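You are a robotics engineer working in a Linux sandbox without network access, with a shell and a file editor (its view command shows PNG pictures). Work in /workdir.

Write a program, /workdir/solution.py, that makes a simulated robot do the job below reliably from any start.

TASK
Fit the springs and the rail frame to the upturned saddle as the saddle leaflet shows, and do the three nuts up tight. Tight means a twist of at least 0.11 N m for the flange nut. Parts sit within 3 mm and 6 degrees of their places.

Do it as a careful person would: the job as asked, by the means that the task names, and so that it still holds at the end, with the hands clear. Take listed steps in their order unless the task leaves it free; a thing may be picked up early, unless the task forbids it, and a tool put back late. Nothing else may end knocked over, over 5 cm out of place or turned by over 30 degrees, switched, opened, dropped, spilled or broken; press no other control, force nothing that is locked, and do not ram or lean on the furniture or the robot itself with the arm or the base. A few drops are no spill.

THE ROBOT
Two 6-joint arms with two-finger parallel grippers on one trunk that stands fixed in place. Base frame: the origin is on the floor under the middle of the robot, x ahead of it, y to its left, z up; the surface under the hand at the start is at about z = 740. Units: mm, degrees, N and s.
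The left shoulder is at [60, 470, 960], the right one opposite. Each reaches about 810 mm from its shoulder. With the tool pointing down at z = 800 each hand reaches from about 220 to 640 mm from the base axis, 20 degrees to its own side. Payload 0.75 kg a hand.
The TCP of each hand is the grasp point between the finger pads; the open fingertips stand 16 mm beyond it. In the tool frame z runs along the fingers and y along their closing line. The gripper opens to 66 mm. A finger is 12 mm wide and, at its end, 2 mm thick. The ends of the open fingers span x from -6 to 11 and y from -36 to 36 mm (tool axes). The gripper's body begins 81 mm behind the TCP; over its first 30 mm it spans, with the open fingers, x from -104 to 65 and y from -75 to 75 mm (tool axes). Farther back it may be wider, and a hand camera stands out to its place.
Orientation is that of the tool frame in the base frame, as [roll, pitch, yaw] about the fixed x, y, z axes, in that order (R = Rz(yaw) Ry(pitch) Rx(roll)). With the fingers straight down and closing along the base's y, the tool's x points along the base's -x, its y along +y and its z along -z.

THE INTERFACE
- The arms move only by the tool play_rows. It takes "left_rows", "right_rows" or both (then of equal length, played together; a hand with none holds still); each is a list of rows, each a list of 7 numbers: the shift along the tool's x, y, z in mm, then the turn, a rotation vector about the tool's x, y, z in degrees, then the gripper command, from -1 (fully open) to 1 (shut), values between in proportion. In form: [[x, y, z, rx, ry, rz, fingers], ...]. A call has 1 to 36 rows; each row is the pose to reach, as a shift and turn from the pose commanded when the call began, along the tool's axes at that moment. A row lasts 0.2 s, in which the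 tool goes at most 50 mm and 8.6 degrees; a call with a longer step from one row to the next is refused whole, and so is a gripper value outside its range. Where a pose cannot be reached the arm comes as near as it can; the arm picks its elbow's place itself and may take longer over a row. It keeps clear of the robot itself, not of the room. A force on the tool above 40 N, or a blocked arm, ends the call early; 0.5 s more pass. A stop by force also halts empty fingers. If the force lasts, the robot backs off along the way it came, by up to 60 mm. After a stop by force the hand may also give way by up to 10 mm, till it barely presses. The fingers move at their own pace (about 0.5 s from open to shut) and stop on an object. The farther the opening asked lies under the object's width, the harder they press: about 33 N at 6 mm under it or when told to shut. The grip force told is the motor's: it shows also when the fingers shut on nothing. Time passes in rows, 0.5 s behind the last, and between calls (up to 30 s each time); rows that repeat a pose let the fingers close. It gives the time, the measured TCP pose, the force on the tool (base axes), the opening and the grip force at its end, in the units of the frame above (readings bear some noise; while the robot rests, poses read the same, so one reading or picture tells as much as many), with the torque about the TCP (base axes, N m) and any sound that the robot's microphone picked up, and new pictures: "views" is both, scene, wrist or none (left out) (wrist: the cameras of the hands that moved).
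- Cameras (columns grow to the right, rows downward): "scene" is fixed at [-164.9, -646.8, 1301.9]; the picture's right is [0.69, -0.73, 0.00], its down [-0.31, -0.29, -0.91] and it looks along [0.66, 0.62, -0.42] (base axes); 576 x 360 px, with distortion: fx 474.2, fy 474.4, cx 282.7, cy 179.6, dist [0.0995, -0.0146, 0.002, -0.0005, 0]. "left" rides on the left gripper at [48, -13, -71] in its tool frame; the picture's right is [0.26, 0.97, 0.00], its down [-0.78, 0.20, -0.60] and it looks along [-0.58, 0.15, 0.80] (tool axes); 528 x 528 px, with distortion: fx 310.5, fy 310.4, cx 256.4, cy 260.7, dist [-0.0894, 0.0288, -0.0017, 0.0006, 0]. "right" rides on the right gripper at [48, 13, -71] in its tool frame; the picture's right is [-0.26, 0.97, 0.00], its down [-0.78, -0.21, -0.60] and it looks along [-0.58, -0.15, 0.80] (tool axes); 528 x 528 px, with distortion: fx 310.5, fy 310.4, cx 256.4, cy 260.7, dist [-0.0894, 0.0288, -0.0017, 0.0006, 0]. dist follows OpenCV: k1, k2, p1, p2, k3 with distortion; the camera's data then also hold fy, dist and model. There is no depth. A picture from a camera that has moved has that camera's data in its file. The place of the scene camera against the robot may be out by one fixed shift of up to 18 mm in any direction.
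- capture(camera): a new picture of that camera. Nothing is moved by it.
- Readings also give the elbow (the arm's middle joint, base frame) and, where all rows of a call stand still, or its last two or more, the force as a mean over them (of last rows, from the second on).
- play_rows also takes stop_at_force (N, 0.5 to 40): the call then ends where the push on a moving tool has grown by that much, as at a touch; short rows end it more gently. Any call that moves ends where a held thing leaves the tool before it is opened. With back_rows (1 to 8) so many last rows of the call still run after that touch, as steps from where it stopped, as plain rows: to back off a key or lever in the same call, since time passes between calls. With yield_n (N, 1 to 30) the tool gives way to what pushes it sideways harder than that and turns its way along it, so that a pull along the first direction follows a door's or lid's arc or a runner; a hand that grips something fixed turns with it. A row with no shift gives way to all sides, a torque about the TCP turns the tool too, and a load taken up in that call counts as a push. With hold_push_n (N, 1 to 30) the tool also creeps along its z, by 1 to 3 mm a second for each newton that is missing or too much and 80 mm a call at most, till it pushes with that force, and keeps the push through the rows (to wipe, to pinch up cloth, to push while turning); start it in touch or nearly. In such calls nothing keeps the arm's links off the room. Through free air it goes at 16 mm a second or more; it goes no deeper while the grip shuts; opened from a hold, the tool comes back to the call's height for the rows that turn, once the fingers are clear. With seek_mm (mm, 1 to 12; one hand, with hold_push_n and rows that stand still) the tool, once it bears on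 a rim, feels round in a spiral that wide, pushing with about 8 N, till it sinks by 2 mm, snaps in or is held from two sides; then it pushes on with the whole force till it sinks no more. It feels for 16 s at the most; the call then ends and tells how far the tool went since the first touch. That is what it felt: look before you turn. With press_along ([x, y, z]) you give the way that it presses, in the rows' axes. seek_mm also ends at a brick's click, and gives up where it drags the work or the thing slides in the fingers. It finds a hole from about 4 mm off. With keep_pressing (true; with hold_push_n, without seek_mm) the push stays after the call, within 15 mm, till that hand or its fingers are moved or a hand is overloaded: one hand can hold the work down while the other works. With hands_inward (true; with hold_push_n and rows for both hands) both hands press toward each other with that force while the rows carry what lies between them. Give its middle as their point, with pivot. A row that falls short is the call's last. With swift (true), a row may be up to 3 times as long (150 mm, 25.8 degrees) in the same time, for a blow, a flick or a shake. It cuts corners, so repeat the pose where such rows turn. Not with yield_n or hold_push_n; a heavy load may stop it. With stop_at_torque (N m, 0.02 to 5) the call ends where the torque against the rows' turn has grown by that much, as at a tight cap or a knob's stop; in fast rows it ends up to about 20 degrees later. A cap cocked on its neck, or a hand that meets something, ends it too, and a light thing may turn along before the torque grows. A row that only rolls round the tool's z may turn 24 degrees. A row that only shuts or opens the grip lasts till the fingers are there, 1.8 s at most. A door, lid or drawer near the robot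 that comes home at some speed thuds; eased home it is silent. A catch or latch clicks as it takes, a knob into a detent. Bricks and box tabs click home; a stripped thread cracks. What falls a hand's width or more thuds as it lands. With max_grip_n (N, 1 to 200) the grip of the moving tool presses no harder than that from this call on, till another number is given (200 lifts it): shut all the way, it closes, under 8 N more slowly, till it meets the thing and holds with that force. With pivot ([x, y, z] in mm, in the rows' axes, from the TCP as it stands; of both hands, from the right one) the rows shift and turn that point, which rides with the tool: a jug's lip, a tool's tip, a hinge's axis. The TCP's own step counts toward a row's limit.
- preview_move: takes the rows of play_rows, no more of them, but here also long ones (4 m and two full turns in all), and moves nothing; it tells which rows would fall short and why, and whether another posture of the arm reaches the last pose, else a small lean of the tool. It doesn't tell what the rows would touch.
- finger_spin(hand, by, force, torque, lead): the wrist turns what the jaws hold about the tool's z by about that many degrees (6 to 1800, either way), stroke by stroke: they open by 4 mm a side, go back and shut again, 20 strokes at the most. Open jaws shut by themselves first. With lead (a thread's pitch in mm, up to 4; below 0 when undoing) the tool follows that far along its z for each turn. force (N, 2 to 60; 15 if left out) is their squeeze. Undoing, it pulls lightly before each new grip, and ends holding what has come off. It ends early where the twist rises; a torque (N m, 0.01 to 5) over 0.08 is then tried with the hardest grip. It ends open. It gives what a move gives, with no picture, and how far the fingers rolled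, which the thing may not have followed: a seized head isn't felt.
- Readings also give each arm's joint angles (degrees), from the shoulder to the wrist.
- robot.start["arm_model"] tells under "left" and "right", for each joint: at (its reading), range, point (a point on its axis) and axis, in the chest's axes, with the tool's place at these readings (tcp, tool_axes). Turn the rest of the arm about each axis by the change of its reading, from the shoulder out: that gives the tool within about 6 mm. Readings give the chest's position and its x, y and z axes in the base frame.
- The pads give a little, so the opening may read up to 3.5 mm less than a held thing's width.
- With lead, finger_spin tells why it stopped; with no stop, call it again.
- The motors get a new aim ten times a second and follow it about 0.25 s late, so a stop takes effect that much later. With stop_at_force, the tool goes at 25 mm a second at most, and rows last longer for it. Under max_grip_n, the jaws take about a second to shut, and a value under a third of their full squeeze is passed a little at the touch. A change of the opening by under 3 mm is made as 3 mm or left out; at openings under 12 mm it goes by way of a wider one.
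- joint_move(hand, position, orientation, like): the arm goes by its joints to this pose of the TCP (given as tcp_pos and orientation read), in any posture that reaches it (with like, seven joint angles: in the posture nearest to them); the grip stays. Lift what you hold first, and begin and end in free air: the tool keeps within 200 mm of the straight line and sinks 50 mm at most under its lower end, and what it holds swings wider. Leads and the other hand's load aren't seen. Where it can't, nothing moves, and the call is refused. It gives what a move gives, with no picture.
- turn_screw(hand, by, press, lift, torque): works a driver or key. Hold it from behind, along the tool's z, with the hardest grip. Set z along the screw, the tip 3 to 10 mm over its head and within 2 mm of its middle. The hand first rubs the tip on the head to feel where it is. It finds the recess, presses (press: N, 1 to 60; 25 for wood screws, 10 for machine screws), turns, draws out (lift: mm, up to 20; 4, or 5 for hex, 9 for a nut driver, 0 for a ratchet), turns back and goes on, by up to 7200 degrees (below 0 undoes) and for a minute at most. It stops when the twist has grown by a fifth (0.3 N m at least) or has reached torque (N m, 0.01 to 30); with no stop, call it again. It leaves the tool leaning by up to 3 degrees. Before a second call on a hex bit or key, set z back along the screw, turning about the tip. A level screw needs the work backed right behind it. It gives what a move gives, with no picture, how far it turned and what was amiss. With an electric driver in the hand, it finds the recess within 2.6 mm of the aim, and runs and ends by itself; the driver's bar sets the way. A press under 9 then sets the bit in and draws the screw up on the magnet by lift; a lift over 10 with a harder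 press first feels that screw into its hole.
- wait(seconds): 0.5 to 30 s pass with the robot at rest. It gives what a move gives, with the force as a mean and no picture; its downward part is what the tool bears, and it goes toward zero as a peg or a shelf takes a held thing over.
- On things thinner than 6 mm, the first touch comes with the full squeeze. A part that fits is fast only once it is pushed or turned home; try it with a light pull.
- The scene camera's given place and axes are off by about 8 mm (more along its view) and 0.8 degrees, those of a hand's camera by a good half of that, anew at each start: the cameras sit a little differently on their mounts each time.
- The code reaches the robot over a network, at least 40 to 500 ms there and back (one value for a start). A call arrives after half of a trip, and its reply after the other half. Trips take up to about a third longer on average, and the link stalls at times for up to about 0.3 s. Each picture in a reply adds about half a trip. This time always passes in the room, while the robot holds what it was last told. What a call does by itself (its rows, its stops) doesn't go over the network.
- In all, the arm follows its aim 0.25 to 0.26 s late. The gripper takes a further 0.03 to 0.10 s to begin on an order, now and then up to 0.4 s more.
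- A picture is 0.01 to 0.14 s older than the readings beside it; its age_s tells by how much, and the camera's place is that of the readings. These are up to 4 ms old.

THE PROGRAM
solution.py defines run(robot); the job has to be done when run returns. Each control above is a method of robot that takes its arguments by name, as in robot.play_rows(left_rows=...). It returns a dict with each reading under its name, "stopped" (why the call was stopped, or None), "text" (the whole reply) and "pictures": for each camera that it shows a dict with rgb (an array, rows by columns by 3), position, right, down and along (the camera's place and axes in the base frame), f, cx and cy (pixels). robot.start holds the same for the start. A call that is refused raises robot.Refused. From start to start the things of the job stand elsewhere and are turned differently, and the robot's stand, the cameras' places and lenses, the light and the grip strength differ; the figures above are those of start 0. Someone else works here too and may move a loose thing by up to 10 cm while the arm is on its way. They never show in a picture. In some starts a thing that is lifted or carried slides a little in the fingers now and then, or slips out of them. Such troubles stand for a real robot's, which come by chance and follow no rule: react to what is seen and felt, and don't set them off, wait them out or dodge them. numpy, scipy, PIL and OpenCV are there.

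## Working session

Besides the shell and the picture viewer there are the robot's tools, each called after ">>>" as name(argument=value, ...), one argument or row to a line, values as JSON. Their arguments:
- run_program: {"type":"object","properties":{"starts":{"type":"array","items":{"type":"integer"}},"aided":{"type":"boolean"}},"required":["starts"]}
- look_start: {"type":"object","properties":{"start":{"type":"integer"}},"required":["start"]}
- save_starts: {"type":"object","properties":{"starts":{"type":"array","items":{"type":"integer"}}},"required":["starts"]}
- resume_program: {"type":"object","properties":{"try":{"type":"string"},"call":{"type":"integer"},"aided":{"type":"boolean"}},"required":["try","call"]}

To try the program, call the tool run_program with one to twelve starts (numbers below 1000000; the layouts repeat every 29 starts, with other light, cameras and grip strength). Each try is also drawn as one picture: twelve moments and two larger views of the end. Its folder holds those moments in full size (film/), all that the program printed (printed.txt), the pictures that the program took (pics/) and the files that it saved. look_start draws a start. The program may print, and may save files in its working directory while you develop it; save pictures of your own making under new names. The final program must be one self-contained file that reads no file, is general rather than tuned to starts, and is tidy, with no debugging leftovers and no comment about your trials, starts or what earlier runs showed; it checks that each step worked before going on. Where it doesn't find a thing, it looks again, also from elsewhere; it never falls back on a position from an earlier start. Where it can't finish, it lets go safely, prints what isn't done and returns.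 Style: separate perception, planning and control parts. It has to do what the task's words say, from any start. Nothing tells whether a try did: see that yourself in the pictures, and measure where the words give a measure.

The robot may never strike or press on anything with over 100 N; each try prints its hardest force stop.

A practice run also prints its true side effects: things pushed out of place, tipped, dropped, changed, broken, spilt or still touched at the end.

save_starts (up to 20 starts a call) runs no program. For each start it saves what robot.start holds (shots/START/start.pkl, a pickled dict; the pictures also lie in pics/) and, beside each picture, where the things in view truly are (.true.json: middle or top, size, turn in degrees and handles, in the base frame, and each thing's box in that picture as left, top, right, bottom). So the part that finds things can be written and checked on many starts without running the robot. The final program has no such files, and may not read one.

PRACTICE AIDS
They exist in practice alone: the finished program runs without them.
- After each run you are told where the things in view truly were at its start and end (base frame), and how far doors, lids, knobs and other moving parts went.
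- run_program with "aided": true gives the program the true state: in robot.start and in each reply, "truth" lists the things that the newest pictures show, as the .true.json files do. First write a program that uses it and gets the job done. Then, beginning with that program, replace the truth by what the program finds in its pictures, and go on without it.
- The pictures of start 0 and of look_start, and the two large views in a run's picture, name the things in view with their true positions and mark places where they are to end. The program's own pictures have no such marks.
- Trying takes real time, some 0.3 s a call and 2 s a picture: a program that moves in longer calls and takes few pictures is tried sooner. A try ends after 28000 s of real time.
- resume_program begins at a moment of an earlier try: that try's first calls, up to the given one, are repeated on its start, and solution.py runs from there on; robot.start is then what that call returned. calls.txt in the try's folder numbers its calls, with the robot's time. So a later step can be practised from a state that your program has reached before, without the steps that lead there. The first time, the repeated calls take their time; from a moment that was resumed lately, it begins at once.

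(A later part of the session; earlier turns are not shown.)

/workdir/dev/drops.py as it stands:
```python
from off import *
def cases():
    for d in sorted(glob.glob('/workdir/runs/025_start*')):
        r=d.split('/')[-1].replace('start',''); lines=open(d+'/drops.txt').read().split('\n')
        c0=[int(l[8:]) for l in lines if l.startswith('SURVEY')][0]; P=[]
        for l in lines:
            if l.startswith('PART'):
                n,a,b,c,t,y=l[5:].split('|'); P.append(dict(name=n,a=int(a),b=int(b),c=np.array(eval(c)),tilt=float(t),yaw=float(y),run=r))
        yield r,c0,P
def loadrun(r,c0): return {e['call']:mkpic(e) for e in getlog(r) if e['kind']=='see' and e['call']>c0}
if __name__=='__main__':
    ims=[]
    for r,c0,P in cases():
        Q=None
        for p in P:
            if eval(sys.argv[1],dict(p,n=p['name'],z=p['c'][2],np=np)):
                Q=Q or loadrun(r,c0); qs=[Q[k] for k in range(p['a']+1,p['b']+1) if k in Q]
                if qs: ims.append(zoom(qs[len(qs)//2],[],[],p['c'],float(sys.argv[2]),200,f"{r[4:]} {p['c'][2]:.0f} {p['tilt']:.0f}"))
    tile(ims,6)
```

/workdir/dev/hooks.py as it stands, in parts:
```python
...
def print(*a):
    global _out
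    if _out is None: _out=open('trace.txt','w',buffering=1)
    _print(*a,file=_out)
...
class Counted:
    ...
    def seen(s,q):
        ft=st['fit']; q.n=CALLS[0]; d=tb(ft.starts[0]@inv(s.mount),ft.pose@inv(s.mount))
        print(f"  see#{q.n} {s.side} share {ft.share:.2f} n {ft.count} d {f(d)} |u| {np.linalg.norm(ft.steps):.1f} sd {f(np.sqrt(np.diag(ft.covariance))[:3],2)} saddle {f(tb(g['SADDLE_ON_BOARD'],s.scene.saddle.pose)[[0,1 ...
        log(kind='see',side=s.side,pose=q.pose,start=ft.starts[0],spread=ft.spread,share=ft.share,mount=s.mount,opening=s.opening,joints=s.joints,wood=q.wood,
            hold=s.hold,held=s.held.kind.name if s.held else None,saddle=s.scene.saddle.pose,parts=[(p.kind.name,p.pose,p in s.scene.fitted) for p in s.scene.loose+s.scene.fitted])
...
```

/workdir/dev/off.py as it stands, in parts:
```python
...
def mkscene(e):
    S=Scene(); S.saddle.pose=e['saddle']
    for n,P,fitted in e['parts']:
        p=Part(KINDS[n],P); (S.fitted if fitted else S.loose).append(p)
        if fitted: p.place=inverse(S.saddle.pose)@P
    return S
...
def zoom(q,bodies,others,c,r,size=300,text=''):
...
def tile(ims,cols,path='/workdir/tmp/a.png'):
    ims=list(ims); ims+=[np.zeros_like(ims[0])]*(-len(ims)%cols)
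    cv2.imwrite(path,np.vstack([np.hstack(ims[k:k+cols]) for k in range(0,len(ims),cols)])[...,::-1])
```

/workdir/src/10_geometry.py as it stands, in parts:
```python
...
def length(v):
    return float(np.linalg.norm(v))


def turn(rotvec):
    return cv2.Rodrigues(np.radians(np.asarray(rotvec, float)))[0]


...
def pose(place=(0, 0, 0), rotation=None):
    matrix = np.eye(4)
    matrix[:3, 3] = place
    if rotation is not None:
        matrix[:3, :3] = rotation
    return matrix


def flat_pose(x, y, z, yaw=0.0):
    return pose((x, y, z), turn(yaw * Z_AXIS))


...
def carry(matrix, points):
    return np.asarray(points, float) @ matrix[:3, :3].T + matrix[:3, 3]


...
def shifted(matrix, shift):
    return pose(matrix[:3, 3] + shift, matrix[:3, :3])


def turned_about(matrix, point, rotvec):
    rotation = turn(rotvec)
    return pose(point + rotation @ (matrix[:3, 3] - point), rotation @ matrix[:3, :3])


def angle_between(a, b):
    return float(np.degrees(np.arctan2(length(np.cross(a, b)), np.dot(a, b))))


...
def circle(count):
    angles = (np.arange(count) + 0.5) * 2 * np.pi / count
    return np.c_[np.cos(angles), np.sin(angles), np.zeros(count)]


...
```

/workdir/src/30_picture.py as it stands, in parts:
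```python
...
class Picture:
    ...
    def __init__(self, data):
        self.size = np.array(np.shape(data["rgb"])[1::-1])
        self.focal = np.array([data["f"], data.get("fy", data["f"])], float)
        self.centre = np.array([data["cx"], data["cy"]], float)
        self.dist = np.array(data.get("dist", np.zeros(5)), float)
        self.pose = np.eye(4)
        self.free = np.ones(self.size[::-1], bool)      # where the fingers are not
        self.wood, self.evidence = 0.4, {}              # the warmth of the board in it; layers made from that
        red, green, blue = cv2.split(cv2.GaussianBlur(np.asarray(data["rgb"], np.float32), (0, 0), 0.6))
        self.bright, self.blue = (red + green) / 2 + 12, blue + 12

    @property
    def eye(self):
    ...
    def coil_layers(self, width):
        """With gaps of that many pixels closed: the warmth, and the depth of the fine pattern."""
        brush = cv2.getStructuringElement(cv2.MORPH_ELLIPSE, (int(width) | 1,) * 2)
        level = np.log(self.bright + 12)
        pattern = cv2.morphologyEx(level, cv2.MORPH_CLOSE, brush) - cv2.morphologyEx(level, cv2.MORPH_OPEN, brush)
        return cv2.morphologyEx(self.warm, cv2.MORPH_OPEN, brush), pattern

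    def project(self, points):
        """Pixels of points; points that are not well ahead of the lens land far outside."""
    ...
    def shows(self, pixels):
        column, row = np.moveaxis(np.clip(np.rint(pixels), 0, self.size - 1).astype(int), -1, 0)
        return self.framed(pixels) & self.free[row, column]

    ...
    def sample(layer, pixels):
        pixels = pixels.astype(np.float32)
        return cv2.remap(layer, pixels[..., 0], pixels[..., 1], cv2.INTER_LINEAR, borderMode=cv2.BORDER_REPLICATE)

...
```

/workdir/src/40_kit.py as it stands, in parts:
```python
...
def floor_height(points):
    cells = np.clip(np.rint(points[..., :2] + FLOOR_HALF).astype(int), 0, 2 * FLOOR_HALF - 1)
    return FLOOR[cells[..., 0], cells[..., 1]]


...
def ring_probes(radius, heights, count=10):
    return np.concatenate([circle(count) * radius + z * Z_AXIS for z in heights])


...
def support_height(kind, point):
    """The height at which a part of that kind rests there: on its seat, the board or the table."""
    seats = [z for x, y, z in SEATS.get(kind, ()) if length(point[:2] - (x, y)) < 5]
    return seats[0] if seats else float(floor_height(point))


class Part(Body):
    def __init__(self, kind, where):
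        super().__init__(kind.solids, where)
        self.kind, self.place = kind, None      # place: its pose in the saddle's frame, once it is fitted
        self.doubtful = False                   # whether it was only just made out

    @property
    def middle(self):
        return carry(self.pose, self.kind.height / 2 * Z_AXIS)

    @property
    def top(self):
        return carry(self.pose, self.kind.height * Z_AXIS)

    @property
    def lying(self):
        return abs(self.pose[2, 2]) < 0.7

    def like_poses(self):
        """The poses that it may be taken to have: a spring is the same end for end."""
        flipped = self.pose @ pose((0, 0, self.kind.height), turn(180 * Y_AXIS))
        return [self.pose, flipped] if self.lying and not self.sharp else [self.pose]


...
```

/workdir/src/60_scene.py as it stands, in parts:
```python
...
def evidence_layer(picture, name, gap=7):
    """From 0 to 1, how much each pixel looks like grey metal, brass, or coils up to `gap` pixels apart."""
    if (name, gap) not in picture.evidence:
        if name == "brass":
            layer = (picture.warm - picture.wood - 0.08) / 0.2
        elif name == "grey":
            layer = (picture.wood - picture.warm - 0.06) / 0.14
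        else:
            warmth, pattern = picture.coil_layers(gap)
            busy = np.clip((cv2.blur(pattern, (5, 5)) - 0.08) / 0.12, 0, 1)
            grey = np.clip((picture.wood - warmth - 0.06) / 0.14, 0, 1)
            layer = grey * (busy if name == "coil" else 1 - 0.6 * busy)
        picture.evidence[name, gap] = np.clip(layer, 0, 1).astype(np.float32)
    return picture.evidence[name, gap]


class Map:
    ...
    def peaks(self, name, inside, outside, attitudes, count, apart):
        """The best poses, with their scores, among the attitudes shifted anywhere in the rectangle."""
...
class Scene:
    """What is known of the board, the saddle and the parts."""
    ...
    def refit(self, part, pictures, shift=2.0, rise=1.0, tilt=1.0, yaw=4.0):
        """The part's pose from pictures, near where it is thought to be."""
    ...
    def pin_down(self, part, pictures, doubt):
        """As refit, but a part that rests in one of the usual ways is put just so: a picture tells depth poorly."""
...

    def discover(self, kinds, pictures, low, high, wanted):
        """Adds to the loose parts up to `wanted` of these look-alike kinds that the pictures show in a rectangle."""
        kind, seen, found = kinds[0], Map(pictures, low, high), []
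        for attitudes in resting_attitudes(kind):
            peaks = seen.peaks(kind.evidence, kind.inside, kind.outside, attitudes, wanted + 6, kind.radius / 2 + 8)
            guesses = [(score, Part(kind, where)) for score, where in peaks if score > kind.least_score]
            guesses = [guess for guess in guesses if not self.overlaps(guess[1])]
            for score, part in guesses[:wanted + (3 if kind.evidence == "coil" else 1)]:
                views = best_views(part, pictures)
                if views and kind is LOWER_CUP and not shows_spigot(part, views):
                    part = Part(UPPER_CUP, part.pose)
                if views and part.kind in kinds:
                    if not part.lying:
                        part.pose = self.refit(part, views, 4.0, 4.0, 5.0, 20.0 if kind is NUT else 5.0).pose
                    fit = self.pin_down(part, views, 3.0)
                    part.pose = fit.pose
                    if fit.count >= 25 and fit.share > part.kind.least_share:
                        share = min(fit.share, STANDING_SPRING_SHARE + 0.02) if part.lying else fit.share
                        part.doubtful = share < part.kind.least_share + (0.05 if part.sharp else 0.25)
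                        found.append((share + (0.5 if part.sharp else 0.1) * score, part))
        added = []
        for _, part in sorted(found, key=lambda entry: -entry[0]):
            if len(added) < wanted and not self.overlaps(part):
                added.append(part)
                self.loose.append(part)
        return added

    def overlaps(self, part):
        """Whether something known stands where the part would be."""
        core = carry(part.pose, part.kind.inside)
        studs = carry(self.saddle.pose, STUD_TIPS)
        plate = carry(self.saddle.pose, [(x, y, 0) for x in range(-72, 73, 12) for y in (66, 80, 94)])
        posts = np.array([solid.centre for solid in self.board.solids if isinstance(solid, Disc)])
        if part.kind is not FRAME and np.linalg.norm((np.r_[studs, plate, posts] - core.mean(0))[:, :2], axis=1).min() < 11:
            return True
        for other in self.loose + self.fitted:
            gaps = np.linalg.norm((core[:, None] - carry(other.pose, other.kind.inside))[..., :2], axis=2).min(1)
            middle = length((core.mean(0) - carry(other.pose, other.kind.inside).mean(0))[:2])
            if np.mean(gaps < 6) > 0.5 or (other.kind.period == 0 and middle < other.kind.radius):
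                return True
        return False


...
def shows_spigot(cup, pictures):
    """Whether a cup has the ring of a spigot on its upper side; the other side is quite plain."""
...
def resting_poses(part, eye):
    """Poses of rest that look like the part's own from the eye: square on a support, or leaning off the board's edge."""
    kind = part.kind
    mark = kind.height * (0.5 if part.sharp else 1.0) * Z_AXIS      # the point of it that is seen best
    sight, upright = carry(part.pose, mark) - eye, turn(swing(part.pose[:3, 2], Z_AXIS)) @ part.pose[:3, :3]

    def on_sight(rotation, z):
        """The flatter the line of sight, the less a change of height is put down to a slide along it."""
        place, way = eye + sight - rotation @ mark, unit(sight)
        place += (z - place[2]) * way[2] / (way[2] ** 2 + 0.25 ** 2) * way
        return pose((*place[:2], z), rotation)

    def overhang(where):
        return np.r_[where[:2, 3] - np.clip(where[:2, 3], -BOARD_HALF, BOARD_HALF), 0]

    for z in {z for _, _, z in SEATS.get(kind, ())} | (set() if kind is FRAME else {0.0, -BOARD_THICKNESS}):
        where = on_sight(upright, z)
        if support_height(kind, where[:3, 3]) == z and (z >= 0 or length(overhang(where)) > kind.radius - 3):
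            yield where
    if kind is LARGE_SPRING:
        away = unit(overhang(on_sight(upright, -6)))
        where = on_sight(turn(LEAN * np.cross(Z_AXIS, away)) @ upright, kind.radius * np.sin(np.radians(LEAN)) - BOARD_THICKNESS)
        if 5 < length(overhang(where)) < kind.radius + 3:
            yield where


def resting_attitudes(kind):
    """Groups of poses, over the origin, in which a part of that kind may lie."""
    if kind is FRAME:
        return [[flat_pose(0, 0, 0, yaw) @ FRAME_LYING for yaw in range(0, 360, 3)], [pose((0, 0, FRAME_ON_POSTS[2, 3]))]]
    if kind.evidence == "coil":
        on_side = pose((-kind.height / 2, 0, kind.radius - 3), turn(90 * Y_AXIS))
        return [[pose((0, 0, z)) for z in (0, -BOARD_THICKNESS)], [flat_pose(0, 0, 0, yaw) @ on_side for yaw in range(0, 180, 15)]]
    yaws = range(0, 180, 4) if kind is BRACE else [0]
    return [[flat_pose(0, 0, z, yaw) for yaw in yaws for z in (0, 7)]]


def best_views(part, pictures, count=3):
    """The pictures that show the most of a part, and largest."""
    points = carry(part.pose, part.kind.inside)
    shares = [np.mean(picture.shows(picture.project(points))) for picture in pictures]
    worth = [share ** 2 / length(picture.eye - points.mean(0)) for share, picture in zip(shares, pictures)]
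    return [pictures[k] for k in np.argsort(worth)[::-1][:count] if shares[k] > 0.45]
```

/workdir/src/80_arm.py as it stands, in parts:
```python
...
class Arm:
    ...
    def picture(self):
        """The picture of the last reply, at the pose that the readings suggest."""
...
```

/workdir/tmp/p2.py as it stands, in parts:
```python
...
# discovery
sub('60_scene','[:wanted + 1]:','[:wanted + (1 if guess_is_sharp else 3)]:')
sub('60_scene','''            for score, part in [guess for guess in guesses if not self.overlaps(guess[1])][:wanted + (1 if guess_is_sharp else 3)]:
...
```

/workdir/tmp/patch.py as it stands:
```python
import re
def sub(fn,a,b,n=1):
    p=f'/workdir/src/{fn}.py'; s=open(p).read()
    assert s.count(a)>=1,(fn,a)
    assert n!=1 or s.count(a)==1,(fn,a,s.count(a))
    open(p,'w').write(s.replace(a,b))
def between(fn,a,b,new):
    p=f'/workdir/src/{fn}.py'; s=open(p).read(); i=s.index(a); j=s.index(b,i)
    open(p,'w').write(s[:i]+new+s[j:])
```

```bash
cd /workdir; python3 - <<'E'
import sys; sys.path.insert(0,'tmp')
from patch import *
sub('60_scene','''    """From 0 to 1, how much each pixel looks like grey metal, brass, or coils up to `gap` pixels apart."""''','''    """From 0 to 1, how much each pixel looks like grey metal, brass, an edge, or coils up to `gap` pixels apart."""''')
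sub('60_scene','''        else:
            warmth, pattern = picture.coil_layers(gap)''','''        elif name == "edge":
            slopes = np.hypot(*np.gradient(np.log(picture.bright)))
            layer = cv2.GaussianBlur(np.minimum(slopes / 0.05, 1), (0, 0), 1.2)
        else:
            warmth, pattern = picture.coil_layers(gap)''')
between('60_scene','    def discover(self, kinds','    def overlaps','''    def discover(self, kind, pictures, wanted):
        """Adds to the loose parts those of a kind that the pictures show plainly. Gives the places where more may be."""
        sighted = self._sight_parts(kind, pictures, Map(pictures, self.LOW, self.HIGH), wanted, False)
        plain = [part for part, share in sighted
                 if share > kind.least_share + (0.05 if part.sharp else 0.25) and (part.seated or not part.sharp)]
        self._add_loose(plain, wanted)
        return [part.middle for part, _ in sighted if not self.overlaps(part)]

    def discover_near(self, kind, pictures, wanted, spot, reach):
        """Adds to the loose parts those of a kind that close pictures show round a spot, however they have fallen."""
        sighted = self._sight_parts(kind, pictures, Map(pictures, spot[:2] - reach, spot[:2] + reach), wanted, True)
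        self._add_loose([part for part, share in sighted if share > kind.least_share], wanted)

    def _add_loose(self, parts, wanted):
        limit = len(self.loose) + wanted
        for part in parts:
            if len(self.loose) < limit and not self.overlaps(part):
                self.loose.append(part)

    def _sight_parts(self, kind, pictures, seen, wanted, fallen):
        """Parts that would explain the map, the likeliest first, each with the share of its outline that is seen."""
        found = []
        for *clue, least_score in clues(kind, fallen):
            guesses = [(score, Part(kind, where)) for score, where in seen.peaks(*clue, wanted + 6, kind.radius / 2 + 8)]
            guesses = [(score, part) for score, part in guesses if score > least_score and not self.overlaps(part)]
            for score, part in guesses[:wanted + (3 if kind.evidence == "coil" or fallen else 1)]:
                views = best_views(part, pictures)
                if views:
                    part, share = self._make_out(part, views, fallen)
                    found.append((share + (0.5 if part.sharp else 0.1) * score, part, share))
        return [(part, share) for _, part, share in sorted(found, key=lambda entry: -entry[0])]

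    def _make_out(self, part, views, fallen):
        """The part that a rough guess turns out to be, and the share of its outline that is seen."""
        def refitted(where):
            return self.refit(Part(part.kind, where), views, 4.0, 4.0, 5.0, 20.0 if part.kind is NUT else 5.0)

        if fallen and not part.lying:
            fits = [refitted(where) for where in [part.pose] + tumbled_poses(part)]
            least_count = 0.7 * max(fit.count for fit in fits) + 1
            part.pose = max(fits, key=lambda fit: fit.support / max(fit.count, least_count)).pose
        if part.kind is LOWER_CUP and not shows_spigot(part, views):
            part = Part(UPPER_CUP, part.pose @ pose(-5 * fallen * Z_AXIS))
        if not part.lying:
            part.pose = refitted(part.pose).pose
        fit = self.pin_down(part, views, 3.0)
        part.pose, share = fit.pose, fit.share * (fit.count >= 25)
        return part, min(share, STANDING_SPRING_SHARE + 0.02) if part.lying and not part.sharp else share

''')
between('60_scene','def resting_attitudes','def best_views','''def clues(kind, fallen):
    """What to look for in a map: a layer, probes inside and outside the part, its poses over the origin, a least score."""
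    levels = (0, 7, 15, 23, 31) if fallen else (0, 7)
    if kind is FRAME:
        rests = [FRAME_LYING] + [pose(z * Z_AXIS) for z in (24, 36) if fallen]
        groups = [[flat_pose(0, 0, 0, yaw) @ rest for yaw in range(0, 360, 3) for rest in rests],
                  [pose(FRAME_ON_POSTS[2, 3] * Z_AXIS)]]
    elif kind.evidence == "coil":
        on_side = pose((-kind.height / 2, 0, kind.radius - 3), turn(90 * Y_AXIS))
        groups = [[pose(z * Z_AXIS) for z in (0, -BOARD_THICKNESS, PLATE_TOP)[:2 + fallen]],
                  [flat_pose(0, 0, z, yaw) @ on_side for yaw in range(0, 180, 15) for z in (0, PLATE_TOP)[:1 + fallen]]]
    else:
        groups = [[flat_pose(0, 0, z, yaw) for yaw in (range(0, 180, 4) if kind is BRACE else [0]) for z in levels]]
    found = [(kind.evidence, kind.inside, kind.outside, group, kind.least_score - 0.07 * fallen) for group in groups]
    if kind is LOWER_CUP and fallen:        # on the plate, which is of the same iron, only its bore and rim show
        rims, faces = (np.r_[ring_probes(inner, [9], 12), ring_probes(outer, [3], 12)] for inner, outer in ((4.5, 21), (8.5, 17)))
        found.append(("edge", rims, faces, [pose(z * Z_AXIS) for z in (PLATE_TOP, PLATE_TOP + 6)], 0.15))
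    return found


def tumbled_poses(part):
    """How a fallen part that seems to stand there may lie instead: a nut on its head or side, any other part aslant."""
    if part.kind is not NUT:
        return [turned_about(part.pose, part.middle, 20 * axis) for axis in circle(6)]
    floor = np.r_[part.middle[:2], floor_height(part.middle)]
    return [shifted(turned_about(pose(-NUT.height / 2 * Z_AXIS), np.zeros(3), tilt * axis), floor + z * Z_AXIS)
            for tilt, z, axes in ((180, 5.5, circle(8)[:2]), (98, 8.0, circle(12))) for axis in axes]


''')
sub('60_scene','''    for z in {z for _, _, z in SEATS.get(kind, ())} | (set() if kind is FRAME else {0.0, -BOARD_THICKNESS}):''',
'''    floors = set() if kind is FRAME else {-BOARD_THICKNESS, 0.0, HOLLOW_FLOOR, PLATE_TOP}
    for z in {z for _, _, z in SEATS.get(kind, ())} | floors:''')
sub('40_kit','''        self.doubtful = False                   # whether it was only just made out
''','')
sub('40_kit','''    def like_poses(self):''','''    @property
    def seated(self):
        """Whether it lies as the kit was laid out."""
        return self.pose[2, 2] > 0.99 and any(length(self.pose[:3, 3] - seat) < 5 for seat in SEATS.get(self.kind, ()))

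    def like_poses(self):''')
between('60_scene','        plate = carry(self.saddle.pose, [(x, y, 0) for x in range(-72, 73, 12)','        for other in self.loose','''        posts = np.array([solid.centre for solid in self.board.solids if isinstance(solid, Disc)])
        if part.kind is not FRAME and np.linalg.norm((np.r_[studs, posts] - core.mean(0))[:, :2], axis=1).min() < 11:
            return True
        if part.middle[2] < floor_height(part.middle) - 5 < PLATE_TOP - 4 < floor_height(part.middle):
            return True
''')
E
cd dev; cat > t_fall.py <<'E'
from drops import *
NM={'flange nut':NUT,'spring cup':LOWER_CUP,'cross brace':BRACE,'rail frame':FRAME,'large coil spring':LARGE_SPRING,'small nose spring':NOSE_SPRING}
def mid(p): return carry(p.pose,(0,-10,-1)) if p.kind is FRAME else p.middle
def tilt(p):
    t=angle_between(p.pose[:3,2],Z_AXIS); return 180-t if p.kind is UPPER_CUP else t
rng=np.random.default_rng(0); ok=bad=0
for r,c0,P in cases():
    Q=None
    for p in P:
        off_=rng.normal(0,12,3)
        if not eval(sys.argv[1],dict(p,n=p['name'],z=p['c'][2],np=np)): continue
        Q=Q or loadrun(r,c0)
        qs=[Q[k] for k in range(p['a']+1,p['b']+1) if k in Q]
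        if not qs: continue
        S=mkscene(qs[-1].e); K=NM[p['name']]; t0=time.time(); c=p['c']; R=float(sys.argv[2]); spot=c+off_
        want=sum(o['name']==p['name'] and np.abs(o['c']-spot)[:2].max()<R+10 for o in P)
        L=S._sight_parts(K,qs,Map(qs,spot[:2]-R,spot[:2]+R),want,True)
        S._add_loose([q for q,s in L if s>K.least_share],want); sh={id(q):s for q,s in L}
        def terr(q):
            d=abs(tilt(q)-p['tilt']); return min(d,abs(180-tilt(q)-p['tilt'])) if K in (BRACE,LARGE_SPRING,NOSE_SPRING) else d
        hit=[q for q in S.loose if length(mid(q)-c)<(3.5 if q.sharp else 6) and terr(q)<15]
        false=[(f(mid(q),0),round(s,2)) for q,s in L if min(length(mid(q)-o['c']) for o in P if o['name']==p['name'])>15][:2]
        near=[(f(mid(q)-c,0),round(tilt(q)),round(s,2)) for q,s in L if length(mid(q)-c)<25][:2]
        ok+=bool(hit); bad+=not hit
        print(r[4:],p['name'][-8:],f(c,0),f"t{p['tilt']:.0f}",f'ok {sh[id(hit[0])]:.2f}' if hit else f'MISS {near}','false',false,'%.1fs'%(time.time()-t0),flush=True)
print(ok,bad)
E
python3 t_fall.py "n=='flange nut'" 60 > ../tmp/o1.txt & python3 t_fall.py "n=='rail frame' or n=='cross brace'" 60 > ../tmp/o2.txt; wait; cat ../tmp/o1.txt ../tmp/o2.txt
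```

```text
116 ange nut [46 -208 5] t180 ok 0.85 false [('[75 -177 3]', 0.48), ('[76 -239 3]', 0.47)] 5.6s
116 ange nut [55 -163 5] t0 ok 0.80 false [('[75 -177 3]', 0.51), ('[13 -157 6]', 0.26)] 5.2s
116 ange nut [-29 -58 25] t0 MISS [] false [('[-12 -109 19]', 0.63)] 0.7s
117 ange nut [37 -290 8] t92 ok 0.76 false [('[74 -238 0]', 0.4), ('[72 -296 -9]', 0.0)] 4.0s
117 ange nut [59 -218 5] t0 ok 0.62 false [('[78 -239 -8]', 0.0)] 4.8s
117 ange nut [68 -160 5] t0 ok 0.64 false [] 4.7s
118 ange nut [47 -171 5] t180 ok 0.85 false [('[-37 -108 29]', 0.55), ('[75 -178 -0]', 0.39)] 2.2s
118 ange nut [-58 10 25] t0 ok 0.70 false [] 1.5s
118 ange nut [40 38 25] t0 MISS [('[1 1 0]', 0, 0.54)] false [('[57 94 30]', 0.58), ('[19 120 24]', 0.5)] 3.0s
120 ange nut [48 -227 5] t180 ok 0.80 false [('[75 -177 4]', 0.41)] 5.6s
120 ange nut [52 -198 5] t180 ok 0.78 false [('[75 -177 4]', 0.4), ('[19 -179 19]', 0.34)] 6.1s
120 ange nut [24 -187 5] t0 ok 0.61 false [('[75 -178 1]', 0.35)] 7.5s
122 ange nut [69 -274 5] t0 ok 0.72 false [('[76 -239 2]', 0.51), ('[74 -301 1]', 0.38)] 6.5s
122 ange nut [46 -192 5] t0 ok 0.65 false [('[75 -177 3]', 0.52), ('[75 -239 -0]', 0.37)] 5.2s
122 ange nut [29 -60 8] t101 ok 0.63 false [('[14 -55 9]', 0.56), ('[9 -18 10]', 0.64)] 2.5s
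124 ange nut [33 -217 5] t0 MISS [('[0 -0 -6]', 175, 0.56), ('[7 17 0]', 0, 0.55)] false [('[76 -179 1]', 0.39)] 3.5s
124 ange nut [40 -200 5] t0 MISS [('[-6 -17 -7]', 172, 0.59), ('[1 0 0]', 0, 0.49)] false [('[75 -177 3]', 0.44)] 4.3s
124 ange nut [30 -111 5] t0 ok 0.74 false [('[-12 -113 23]', 0.39), ('[77 -173 -9]', 0.0)] 3.8s
126 ange nut [29 -220 5] t0 ok 0.62 false [('[70 -175 6]', 0.46)] 2.9s
126 ange nut [73 -160 5] t0 ok 0.64 false [('[14 -64 24]', 0.51), ('[71 -175 7]', 0.37)] 3.1s
126 ange nut [-44 13 25] t0 ok 0.67 false [] 1.8s
127 ange nut [48 -252 5] t180 ok 0.89 false [('[74 -238 2]', 0.39)] 5.0s
127 ange nut [55 -182 8] t92 ok 0.65 false [('[73 -178 2]', 0.43)] 2.8s
127 ange nut [-29 -43 25] t0 ok 0.77 false [('[-31 -113 30]', 0.43)] 3.1s
128 ange nut [62 -267 5] t180 ok 0.83 false [] 2.8s
128 ange nut [-32 -108 28] t180 ok 0.64 false [('[-99 -166 10]', 0.33)] 1.7s
128 ange nut [47 -9 5] t0 ok 0.77 false [] 2.7s
130 ange nut [10 -189 8] t101 MISS [('[0 1 1]', 105, 0.45)] false [] 3.7s
130 ange nut [67 -159 5] t0 ok 0.68 false [] 3.8s
130 ange nut [44 4 5] t0 ok 0.65 false [] 1.3s
131 ange nut [-12 -146 5] t0 ok 0.80 false [] 4.7s
131 ange nut [8 -116 5] t180 ok 0.84 false [('[74 -175 -1]', 0.38)] 4.2s
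131 ange nut [-20 -110 30] t85 ok 0.58 false [] 3.6s
135 ange nut [34 -177 5] t180 ok 0.80 false [('[75 -177 3]', 0.48), ('[78 -235 -9]', 0.0)] 4.0s
135 ange nut [-28 -52 25] t0 MISS [('[0 -1 0]', 0, 0.52)] false [('[-11 -108 19]', 0.57)] 2.0s
135 ange nut [-2 49 27] t14 ok 0.73 false [('[54 100 27]', 0.62), ('[45 109 26]', 0.64)] 2.4s
30 6
116 il frame [-64 -55 30] t5 ok 0.70 false [('[-43 -107 34]', 0.29), ('[-119 -27 39]', 0.16)] 9.4s
116 ss brace [7 157 7] t31 ok 0.83 false [('[-37 158 22]', 0.36), ('[-41 107 37]', 0.29)] 1.7s
117 il frame [-58 -101 27] t22 ok 0.74 false [('[-90 -147 11]', 0.16), ('[-3 -53 38]', 0.16)] 7.2s
117 ss brace [-16 108 34] t1 ok 0.86 false [] 1.1s
118 il frame [-63 -169 23] t16 ok 0.73 false [('[-11 -186 38]', 0.28), ('[-92 -222 4]', 0.14)] 10.2s
118 ss brace [44 244 2] t0 ok 0.79 false [('[29 296 6]', 0.41), ('[56 202 2]', 0.38)] 2.3s
120 il frame [-72 -215 20] t12 ok 0.72 false [('[-113 -173 34]', 0.16), ('[-136 -254 24]', 0.12)] 10.0s
120 ss brace [-19 100 25] t180 ok 0.92 false [] 1.1s
122 il frame [-80 -216 13] t11 ok 0.67 false [('[-112 -165 6]', 0.11), ('[-18 -148 34]', 0.13)] 10.0s
122 ss brace [-9 122 31] t10 ok 0.87 false [('[-27 81 25]', 0.48), ('[-52 120 23]', 0.26)] 2.6s
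124 il frame [-93 -184 30] t26 ok 0.70 false [('[-135 -165 25]', 0.16), ('[-46 -245 19]', 0.17)] 10.5s
124 ss brace [-6 128 37] t4 ok 0.83 false [('[-24 80 25]', 0.46)] 1.6s
126 il frame [-55 -43 31] t2 ok 0.71 false [('[-94 -1 33]', 0.27), ('[-84 -95 31]', 0.13)] 11.3s
126 ss brace [26 190 2] t0 ok 0.95 false [('[1 220 3]', 0.42), ('[63 146 2]', 0.33)] 2.5s
127 il frame [-43 -138 27] t22 ok 0.71 false [('[-93 -171 17]', 0.12), ('[-99 -89 34]', 0.08)] 8.5s
127 ss brace [70 286 11] t0 ok 0.80 false [('[70 243 14]', 0.49), ('[69 328 16]', 0.41)] 2.9s
128 il frame [-84 -268 15] t11 ok 0.64 false [('[-68 -305 12]', 0.23), ('[-125 -212 11]', 0.16)] 9.0s
128 ss brace [47 246 2] t0 ok 0.94 false [('[34 283 5]', 0.5), ('[60 206 2]', 0.38)] 2.7s
130 il frame [-44 -151 24] t17 ok 0.62 false [('[-77 -195 9]', 0.22), ('[9 -139 41]', 0.22)] 11.4s
130 ss brace [32 247 2] t180 ok 0.92 false [('[38 204 4]', 0.45), ('[25 291 6]', 0.43)] 2.2s
131 il frame [-41 -252 37] t0 ok 0.74 false [('[11 -274 38]', 0.25), ('[25 -206 39]', 0.13)] 7.1s
131 ss brace [62 280 11] t0 ok 0.95 false [('[57 321 16]', 0.49), ('[69 232 10]', 0.42)] 2.4s
135 il frame [-46 -233 35] t20 ok 0.73 false [('[-116 -179 36]', 0.27), ('[-99 -252 42]', 0.21)] 7.0s
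135 ss brace [-2 153 23] t23 ok 0.87 false [('[-16 94 33]', 0.28)] 1.0s
24 0
```

```bash
cd /workdir/dev; cat > t_z.py <<'E'
from drops import *
ims=[];ev=[]
W={'116':[((-29,-58,25),(-12,-109,19))],'118':[((40,38,25),(57,94,30))],'122':[((29,-60,8),(9,-18,10)),((46,-192,5),(75,-177,3))],'135':[((-2,49,27),(45,109,26))],'126':[((73,-160,5),(14,-64,24))]}
for r,c0,P in cases():
    for a,b in W.get(r[4:],[]):
        p=min(P,key=lambda p:length(p['c']-a)); Q=loadrun(r,c0); qs=[Q[k] for k in range(p['a']+1,p['b']+1) if k in Q]
        q=best_views(Part(NUT,pose(b)),qs)[0]
        ims.append(zoom(q,[],[],np.array(b,float),30,220,r[4:]))
        L=np.log(cv2.GaussianBlur(q.rgb.astype(np.float32),(0,0),0.8)+12); y=L[...,1]-L[...,2]-1.1*(L[...,0]-L[...,1])
        u=q.project(Scene.BARE_WOOD); u=u[q.shows(u)]; w=np.median(q.sample(y,u[None]))
        q.rgb=np.dstack([evidence_layer(q,'brass')*255,np.clip((y-w-0.04)/0.14,0,1)*255,0*y]).astype(np.uint8)
        ev.append(zoom(q,[],[],np.array(b,float),30,220,r[4:]))
tile(ims+ev,6)
E
python3 t_z.py
```

```text
(no output)
```

View /workdir/tmp/a.png

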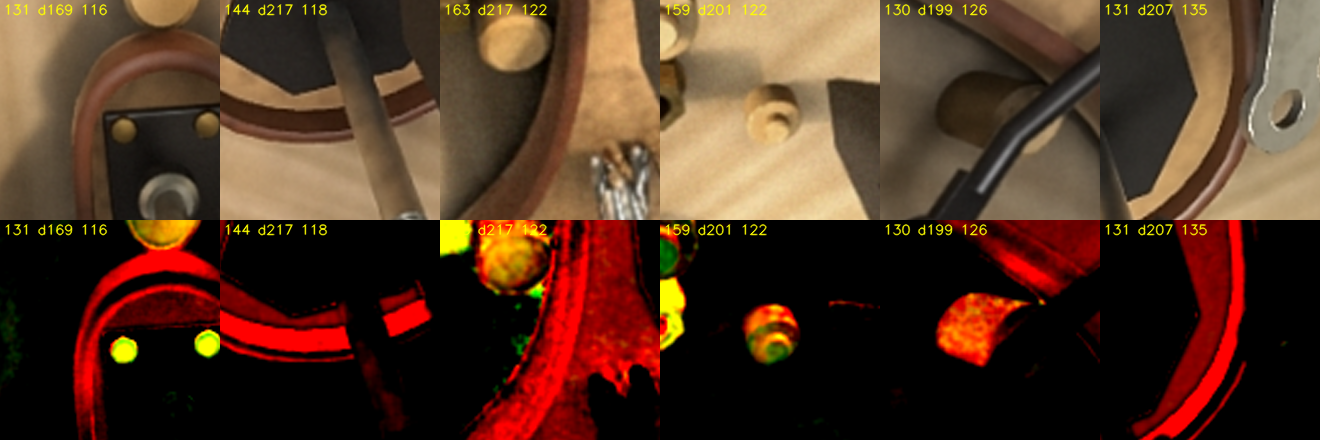

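```bash
cd /workdir; python3 - <<'E'
import sys; sys.path.insert(0,'tmp')
from patch import *
sub('30_picture','''        self.bright, self.blue = (red + green) / 2 + 12, blue + 12
''','''        self.bright, self.blue = (red + green) / 2 + 12, blue + 12
        self.yellow = 2.1 * np.log(green + 12) - 1.1 * np.log(red + 12) - np.log(self.blue)     # high on brass, not on leather
''')
sub('60_scene','''            layer = (picture.warm - picture.wood - 0.08) / 0.2
''','''            layer = np.minimum((picture.warm - picture.wood - 0.08) / 0.2, (picture.yellow - 0.06) / 0.12)
''')
sub('60_scene','''        if part.middle[2] < floor_height(part.middle) - 5 < PLATE_TOP - 4 < floor_height(part.middle):
''','''        if part.kind.period <= 60 and np.mean(core[:, 2] < floor_height(part.middle) - 2) >= 0.25:
''')
between('60_scene','    def _make_out','        fit = self.pin_down(part, views, 3.0)','''    def _make_out(self, part, views, fallen):
        """The part that a rough guess turns out to be, and the share of its outline that is seen."""
        def best_from(starts):
            doubts = (2.5, 0.8 if fallen else 4.0, 5.0, 20.0) if part.kind is NUT else (4.0, 4.0, 5.0, 5.0)
            fits = [self.refit(Part(part.kind, where), views, *doubts) for where in starts]
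            least_count = 0.7 * max(fit.count for fit in fits) + 1
            return max(fits, key=lambda fit: fit.support / max(fit.count, least_count)).pose

        if not part.lying:
            part.pose = best_from(fallen_poses(part) if fallen else [part.pose])
        if part.kind is LOWER_CUP and not shows_spigot(part, views):
            part = Part(UPPER_CUP, part.pose @ pose(-5 * Z_AXIS))
            part.pose = best_from([part.pose])
''')
between('60_scene','def tumbled_poses','def best_views','''def fallen_poses(part):
    """How a fallen part that seems to stand there may lie: a nut also on its head or side, any other part aslant."""
    if part.kind is not NUT:
        return [part.pose] + [turned_about(part.pose, part.middle, 20 * axis) for axis in circle(6)]
    ground = np.r_[part.middle[:2], support_height(NUT, part.middle)]
    return [flat_pose(*(ground + z * Z_AXIS), yaw) @ pose(rotation=turn(tilt * X_AXIS)) @ pose(-NUT.height / 2 * Z_AXIS)
            for tilt, z, period in ((0, 6.0, 60), (180, 5.5, 60), (98, 8.0, 360)) for yaw in range(0, period, 30)]


''')
E
cd dev; python3 t_fall.py "n=='flange nut'" 60 > ../tmp/o1.txt & python3 t_fall.py "n=='spring cup'" 50 > ../tmp/o2.txt; wait; cat ../tmp/o1.txt ../tmp/o2.txt
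```

```text
116 ange nut [46 -208 5] t180 ok 0.85 false [('[30 -166 9]', 0.44), ('[70 -183 16]', 0.27)] 5.6s
116 ange nut [55 -163 5] t0 ok 0.80 false [('[72 -178 11]', 0.32), ('[13 -157 7]', 0.22)] 6.3s
116 ange nut [-29 -58 25] t0 MISS [] false [] 0.1s
117 ange nut [37 -290 8] t92 ok 0.75 false [('[71 -298 11]', 0.28), ('[76 -238 7]', 0.27)] 4.1s
117 ange nut [59 -218 5] t0 ok 0.62 false [('[73 -238 10]', 0.32)] 5.3s
117 ange nut [68 -160 5] t0 ok 0.73 false [] 6.4s
118 ange nut [47 -171 5] t180 ok 0.84 false [('[70 -180 15]', 0.23)] 1.7s
118 ange nut [-58 10 25] t0 ok 0.73 false [] 1.6s
118 ange nut [40 38 25] t0 ok 0.68 false [] 1.5s
120 ange nut [48 -227 5] t180 ok 0.80 false [('[78 -176 17]', 0.19)] 8.0s
120 ange nut [52 -198 5] t180 ok 0.77 false [('[72 -178 11]', 0.27)] 8.0s
120 ange nut [24 -187 5] t0 ok 0.61 false [('[73 -180 14]', 0.22)] 8.9s
122 ange nut [69 -274 5] t0 ok 0.71 false [('[73 -239 11]', 0.34), ('[73 -302 14]', 0.25)] 6.3s
122 ange nut [46 -192 5] t0 ok 0.65 false [('[68 -177 15]', 0.29), ('[74 -240 13]', 0.26)] 4.8s
122 ange nut [29 -60 8] t101 ok 0.60 false [] 1.2s
124 ange nut [33 -217 5] t0 ok 0.55 false [('[74 -180 14]', 0.23)] 3.2s
124 ange nut [40 -200 5] t0 ok 0.51 false [('[73 -181 11]', 0.23)] 4.1s
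124 ange nut [30 -111 5] t0 ok 0.75 false [('[73 -182 14]', 0.22)] 3.4s
126 ange nut [29 -220 5] t0 ok 0.62 false [('[70 -175 7]', 0.42)] 2.7s
126 ange nut [73 -160 5] t0 ok 0.64 false [('[75 -177 6]', 0.33), ('[14 -64 10]', 0.23)] 4.2s
126 ange nut [-44 13 25] t0 ok 0.70 false [] 1.4s
127 ange nut [48 -252 5] t180 ok 0.89 false [] 3.6s
127 ange nut [55 -182 8] t92 ok 0.62 false [] 1.3s
127 ange nut [-29 -43 25] t0 ok 0.77 false [] 2.5s
128 ange nut [62 -267 5] t180 ok 0.83 false [] 2.0s
128 ange nut [-32 -108 28] t180 ok 0.61 false [] 1.0s
128 ange nut [47 -9 5] t0 ok 0.78 false [] 1.5s
130 ange nut [10 -189 8] t101 ok 0.51 false [] 2.9s
130 ange nut [67 -159 5] t0 ok 0.67 false [] 3.1s
130 ange nut [44 4 5] t0 ok 0.65 false [] 1.1s
131 ange nut [-12 -146 5] t0 ok 0.79 false [] 3.4s
131 ange nut [8 -116 5] t180 ok 0.84 false [('[71 -181 16]', 0.28)] 4.1s
131 ange nut [-20 -110 30] t85 ok 0.59 false [] 3.4s
135 ange nut [34 -177 5] t180 ok 0.80 false [('[69 -181 16]', 0.24), ('[74 -237 14]', 0.21)] 3.4s
135 ange nut [-28 -52 25] t0 ok 0.54 false [] 2.1s
135 ange nut [-2 49 27] t14 ok 0.67 false [] 0.8s
35 1
116 ring cup [-94 161 15] t33 ok 0.71 false [('[-25 100 24]', 0.22), ('[-68 91 26]', 0.22)] 4.0s
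116 ring cup [37 170 4] t0 ok 0.70 false [('[22 157 28]', 0.21)] 1.6s
116 ring cup [-20 190 15] t12 ok 0.71 false [] 3.3s
116 ring cup [-69 202 5] t176 ok 0.63 false [('[-93 186 45]', 0.2)] 4.2s
117 ring cup [14 103 28] t179 MISS [('[3 1 -3]', 26, 0.28)] false [('[-7 120 31]', 0.19)] 2.4s
117 ring cup [7 142 21] t63 MISS [('[0 0 1]', 29, 0.3)] false [('[-20 98 22]', 0.17), ('[-5 123 33]', 0.22)] 3.0s
117 ring cup [-93 164 5] t176 ok 0.51 false [('[-84 107 42]', 0.23), ('[-60 90 26]', 0.19)] 3.4s
117 ring cup [-137 236 4] t180 ok 0.57 false [] 1.1s
118 ring cup [-3 105 27] t0 ok 0.54 false [('[-40 96 15]', 0.38), ('[-71 91 16]', 0.36)] 5.3s
118 ring cup [-47 155 4] t0 ok 0.78 false [('[-43 94 22]', 0.25), ('[11 99 41]', 0.25)] 5.9s
118 ring cup [22 208 4] t180 ok 0.66 false [('[44 203 -2]', 0.15)] 1.7s
118 ring cup [-91 299 4] t180 ok 0.68 false [] 1.8s
120 ring cup [-60 129 34] t0 ok 0.64 false [] 4.1s
120 ring cup [-98 154 11] t144 ok 0.60 false [] 3.2s
120 ring cup [-114 190 12] t22 ok 0.59 false [] 2.1s
120 ring cup [-3 247 4] t180 ok 0.68 false [] 1.8s
122 ring cup [-57 102 27] t0 ok 0.50 false [('[-46 98 14]', 0.32), ('[-32 154 29]', 0.25)] 6.4s
122 ring cup [-65 153 4] t180 MISS [('[0 -0 6]', 2, 0.42), ('[-15 8 8]', 155, 0.15)] false [('[-64 146 35]', 0.26), ('[-80 161 12]', 0.15)] 3.0s
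122 ring cup [-21 156 4] t0 ok 0.69 false [('[-64 156 21]', 0.37), ('[-61 108 41]', 0.31)] 5.5s
122 ring cup [-80 301 4] t180 ok 0.67 false [] 1.0s
124 ring cup [22 100 27] t0 MISS [('[1 1 1]', 0, 0.39), ('[8 1 5]', 24, 0.24)] false [('[-32 98 17]', 0.28), ('[49 107 32]', 0.24)] 2.7s
124 ring cup [-96 190 12] t0 ok 0.70 false [('[-57 228 29]', 0.26)] 2.9s
124 ring cup [-56 212 10] t17 ok 0.69 false [('[-56 223 26]', 0.31)] 2.8s
124 ring cup [-37 236 4] t180 ok 0.58 false [('[-54 226 26]', 0.27)] 2.4s
126 ring cup [-56 101 27] t0 ok 0.57 false [('[-98 57 39]', 0.27), ('[-23 91 19]', 0.21)] 3.7s
126 ring cup [0 107 31] t10 ok 0.63 false [('[11 92 46]', 0.15)] 2.2s
126 ring cup [-52 165 4] t0 ok 0.81 false [('[-23 98 27]', 0.25), ('[-28 120 25]', 0.29)] 4.2s
126 ring cup [-100 250 4] t0 ok 0.81 false [('[-60 183 24]', 0.29)] 1.1s
127 ring cup [-88 123 34] t0 MISS [('[17 8 8]', 165, 0.51), ('[-1 0 1]', 0, 0.42)] false [('[-24 96 21]', 0.24)] 3.6s
127 ring cup [-71 132 42] t165 ok 0.54 false [] 2.9s
127 ring cup [-4 156 4] t180 ok 0.58 false [('[34 87 23]', 0.37), ('[-17 95 21]', 0.23)] 3.2s
127 ring cup [-5 212 9] t14 ok 0.75 false [('[-21 151 34]', 0.31), ('[-17 193 37]', 0.23)] 2.8s
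128 ring cup [-55 102 27] t0 ok 0.56 false [] 1.6s
128 ring cup [-51 180 4] t180 ok 0.70 false [('[-74 223 32]', 0.17), ('[-86 162 46]', 0.13)] 2.6s
128 ring cup [-82 214 5] t176 ok 0.60 false [('[-90 175 43]', 0.16)] 2.2s
128 ring cup [0 251 4] t180 ok 0.75 false [('[2 266 30]', 0.19), ('[-39 223 39]', 0.09)] 1.9s
130 ring cup [-64 154 4] t180 ok 0.62 false [('[-24 96 23]', 0.25), ('[-81 102 35]', 0.18)] 4.8s
130 ring cup [-21 190 12] t0 ok 0.73 false [] 1.6s
130 ring cup [-92 211 11] t20 ok 0.74 false [] 1.8s
130 ring cup [-20 331 8] t180 ok 0.64 false [('[-30 293 28]', 0.32)] 1.3s
131 ring cup [-4 153 4] t180 MISS [('[4 4 10]', 0, 0.71), ('[-0 4 17]', 15, 0.37)] false [('[-23 97 16]', 0.48), ('[34 88 23]', 0.34)] 4.9s
131 ring cup [-1 157 13] t0 ok 0.72 false [('[-24 97 16]', 0.5), ('[33 87 22]', 0.26)] 3.0s
131 ring cup [-91 162 9] t13 ok 0.79 false [('[-79 187 28]', 0.23), ('[-74 189 23]', 0.24)] 1.8s
131 ring cup [-62 192 4] t180 ok 0.66 false [('[-18 165 36]', 0.31), ('[-86 180 27]', 0.23)] 3.3s
135 ring cup [3 158 4] t0 MISS [('[1 -1 0]', 0, 0.42)] false [('[16 131 4]', 0.15)] 2.1s
135 ring cup [-52 174 4] t0 ok 0.51 false [('[-27 192 29]', 0.28), ('[-89 161 43]', 0.15)] 2.4s
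135 ring cup [-20 190 14] t5 ok 0.53 false [('[-27 194 34]', 0.31), ('[-7 154 25]', 0.21)] 2.1s
135 ring cup [-93 303 4] t180 ok 0.77 false [] 0.6s
41 7
```

```bash
cd /workdir/dev; python3 t_fall.py "n=='large coil spring'" 60 > ../tmp/o1.txt & python3 t_fall.py "n=='small nose spring'" 60 > ../tmp/o2.txt; wait; cat ../tmp/o1.txt ../tmp/o2.txt
```

```text
116 l spring [117 130 19] t90 ok 0.45 false [('[104 127 27]', 0.26)] 2.1s
117 l spring [-100 56 58] t13 MISS [('[5 9 -15]', 90, 0.45), ('[1 7 -15]', 90, 0.45)] false [('[-95 65 43]', 0.45), ('[-99 63 43]', 0.45)] 0.5s
117 l spring [-47 179 19] t90 ok 0.45 false [('[-45 189 30]', 0.2), ('[-62 168 30]', 0.17)] 4.0s
118 l spring [-173 100 11] t90 ok 0.45 false [('[-174 112 21]', 0.22), ('[-179 102 25]', 0.18)] 4.1s
118 l spring [-61 214 19] t90 ok 0.45 false [] 6.7s
120 l spring [-69 220 19] t90 ok 0.45 false [] 0.3s
122 l spring [-28 -6 40] t90 ok 0.45 false [('[-35 -18 50]', 0.15)] 4.8s
124 l spring [22 159 30] t0 ok 0.61 false [('[-9 157 20]', np.float64(0.44)), ('[32 171 27]', 0.27)] 5.9s
124 l spring [-45 159 19] t90 ok 0.45 false [('[-4 159 20]', 0.45)] 6.9s
126 l spring [17 278 30] t0 ok 0.61 false [('[-3 267 58]', 0.21), ('[-49 186 20]', np.float64(0.13))] 5.4s
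126 l spring [-135 393 21] t0 ok 0.56 false [] 8.1s
127 l spring [58 152 30] t0 ok 0.59 false [('[70 148 20]', 0.45), ('[69 148 20]', 0.45)] 7.4s
127 l spring [-53 172 19] t90 MISS [('[4 4 1]', 90, 0.45), ('[4 4 1]', 90, 0.45)] false [('[72 149 20]', 0.45), ('[-52 174 56]', 0.22)] 6.9s
128 l spring [110 151 19] t90 ok 0.45 false [] 0.4s
130 l spring [82 194 21] t94 ok 0.45 false [('[55 194 58]', 0.2), ('[90 215 30]', 0.12)] 5.4s
130 l spring [-50 295 19] t90 ok 0.45 false [] 1.8s
131 l spring [-133 221 30] t0 ok 0.64 false [] 1.7s
131 l spring [-62 247 19] t90 ok 0.44 false [('[-94 243 20]', np.float64(0.3))] 0.3s
135 l spring [-133 197 30] t0 ok 0.67 false [('[-55 207 20]', 0.45), ('[-77 227 31]', 0.25)] 7.4s
135 l spring [-64 224 19] t90 MISS [('[6 -7 1]', 90, 0.45), ('[8 -8 1]', 90, 0.45)] false [('[-53 213 20]', 0.45), ('[-122 209 52]', 0.27)] 5.2s
17 3
116 e spring [51 -68 11] t90 ok 0.45 false [('[41 -59 20]', 0.16), ('[40 -58 20]', 0.16)] 3.5s
117 e spring [-180 227 2] t90 ok 0.45 false [] 4.9s
118 e spring [-166 413 2] t90 ok 0.45 false [('[-170 427 17]', 0.25)] 7.0s
120 e spring [124 -8 20] t0 ok 0.65 false [('[112 -14 39]', 0.33), ('[118 -45 44]', 0.18)] 6.1s
122 e spring [-75 400 11] t0 ok 0.72 false [('[-78 401 38]', 0.26), ('[-77 407 35]', 0.26)] 6.1s
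124 e spring [51 -13 20] t0 ok 0.62 false [('[48 -46 44]', 0.23), ('[34 -21 42]', 0.21)] 6.5s
126 e spring [122 -65 20] t0 ok 0.55 false [] 5.7s
127 e spring [107 134 20] t0 ok 0.58 false [('[64 141 40]', 0.48), ('[65 145 12]', 0.45)] 6.3s
128 e spring [-1 14 31] t90 ok 0.45 false [] 4.0s
130 e spring [-164 414 2] t90 ok 0.45 false [('[-160 399 11]', 0.11)] 7.1s
131 e spring [43 -7 20] t0 ok 0.60 false [('[32 5 40]', 0.23)] 3.5s
135 e spring [-17 92 34] t90 ok 0.45 false [] 3.7s
12 0
```

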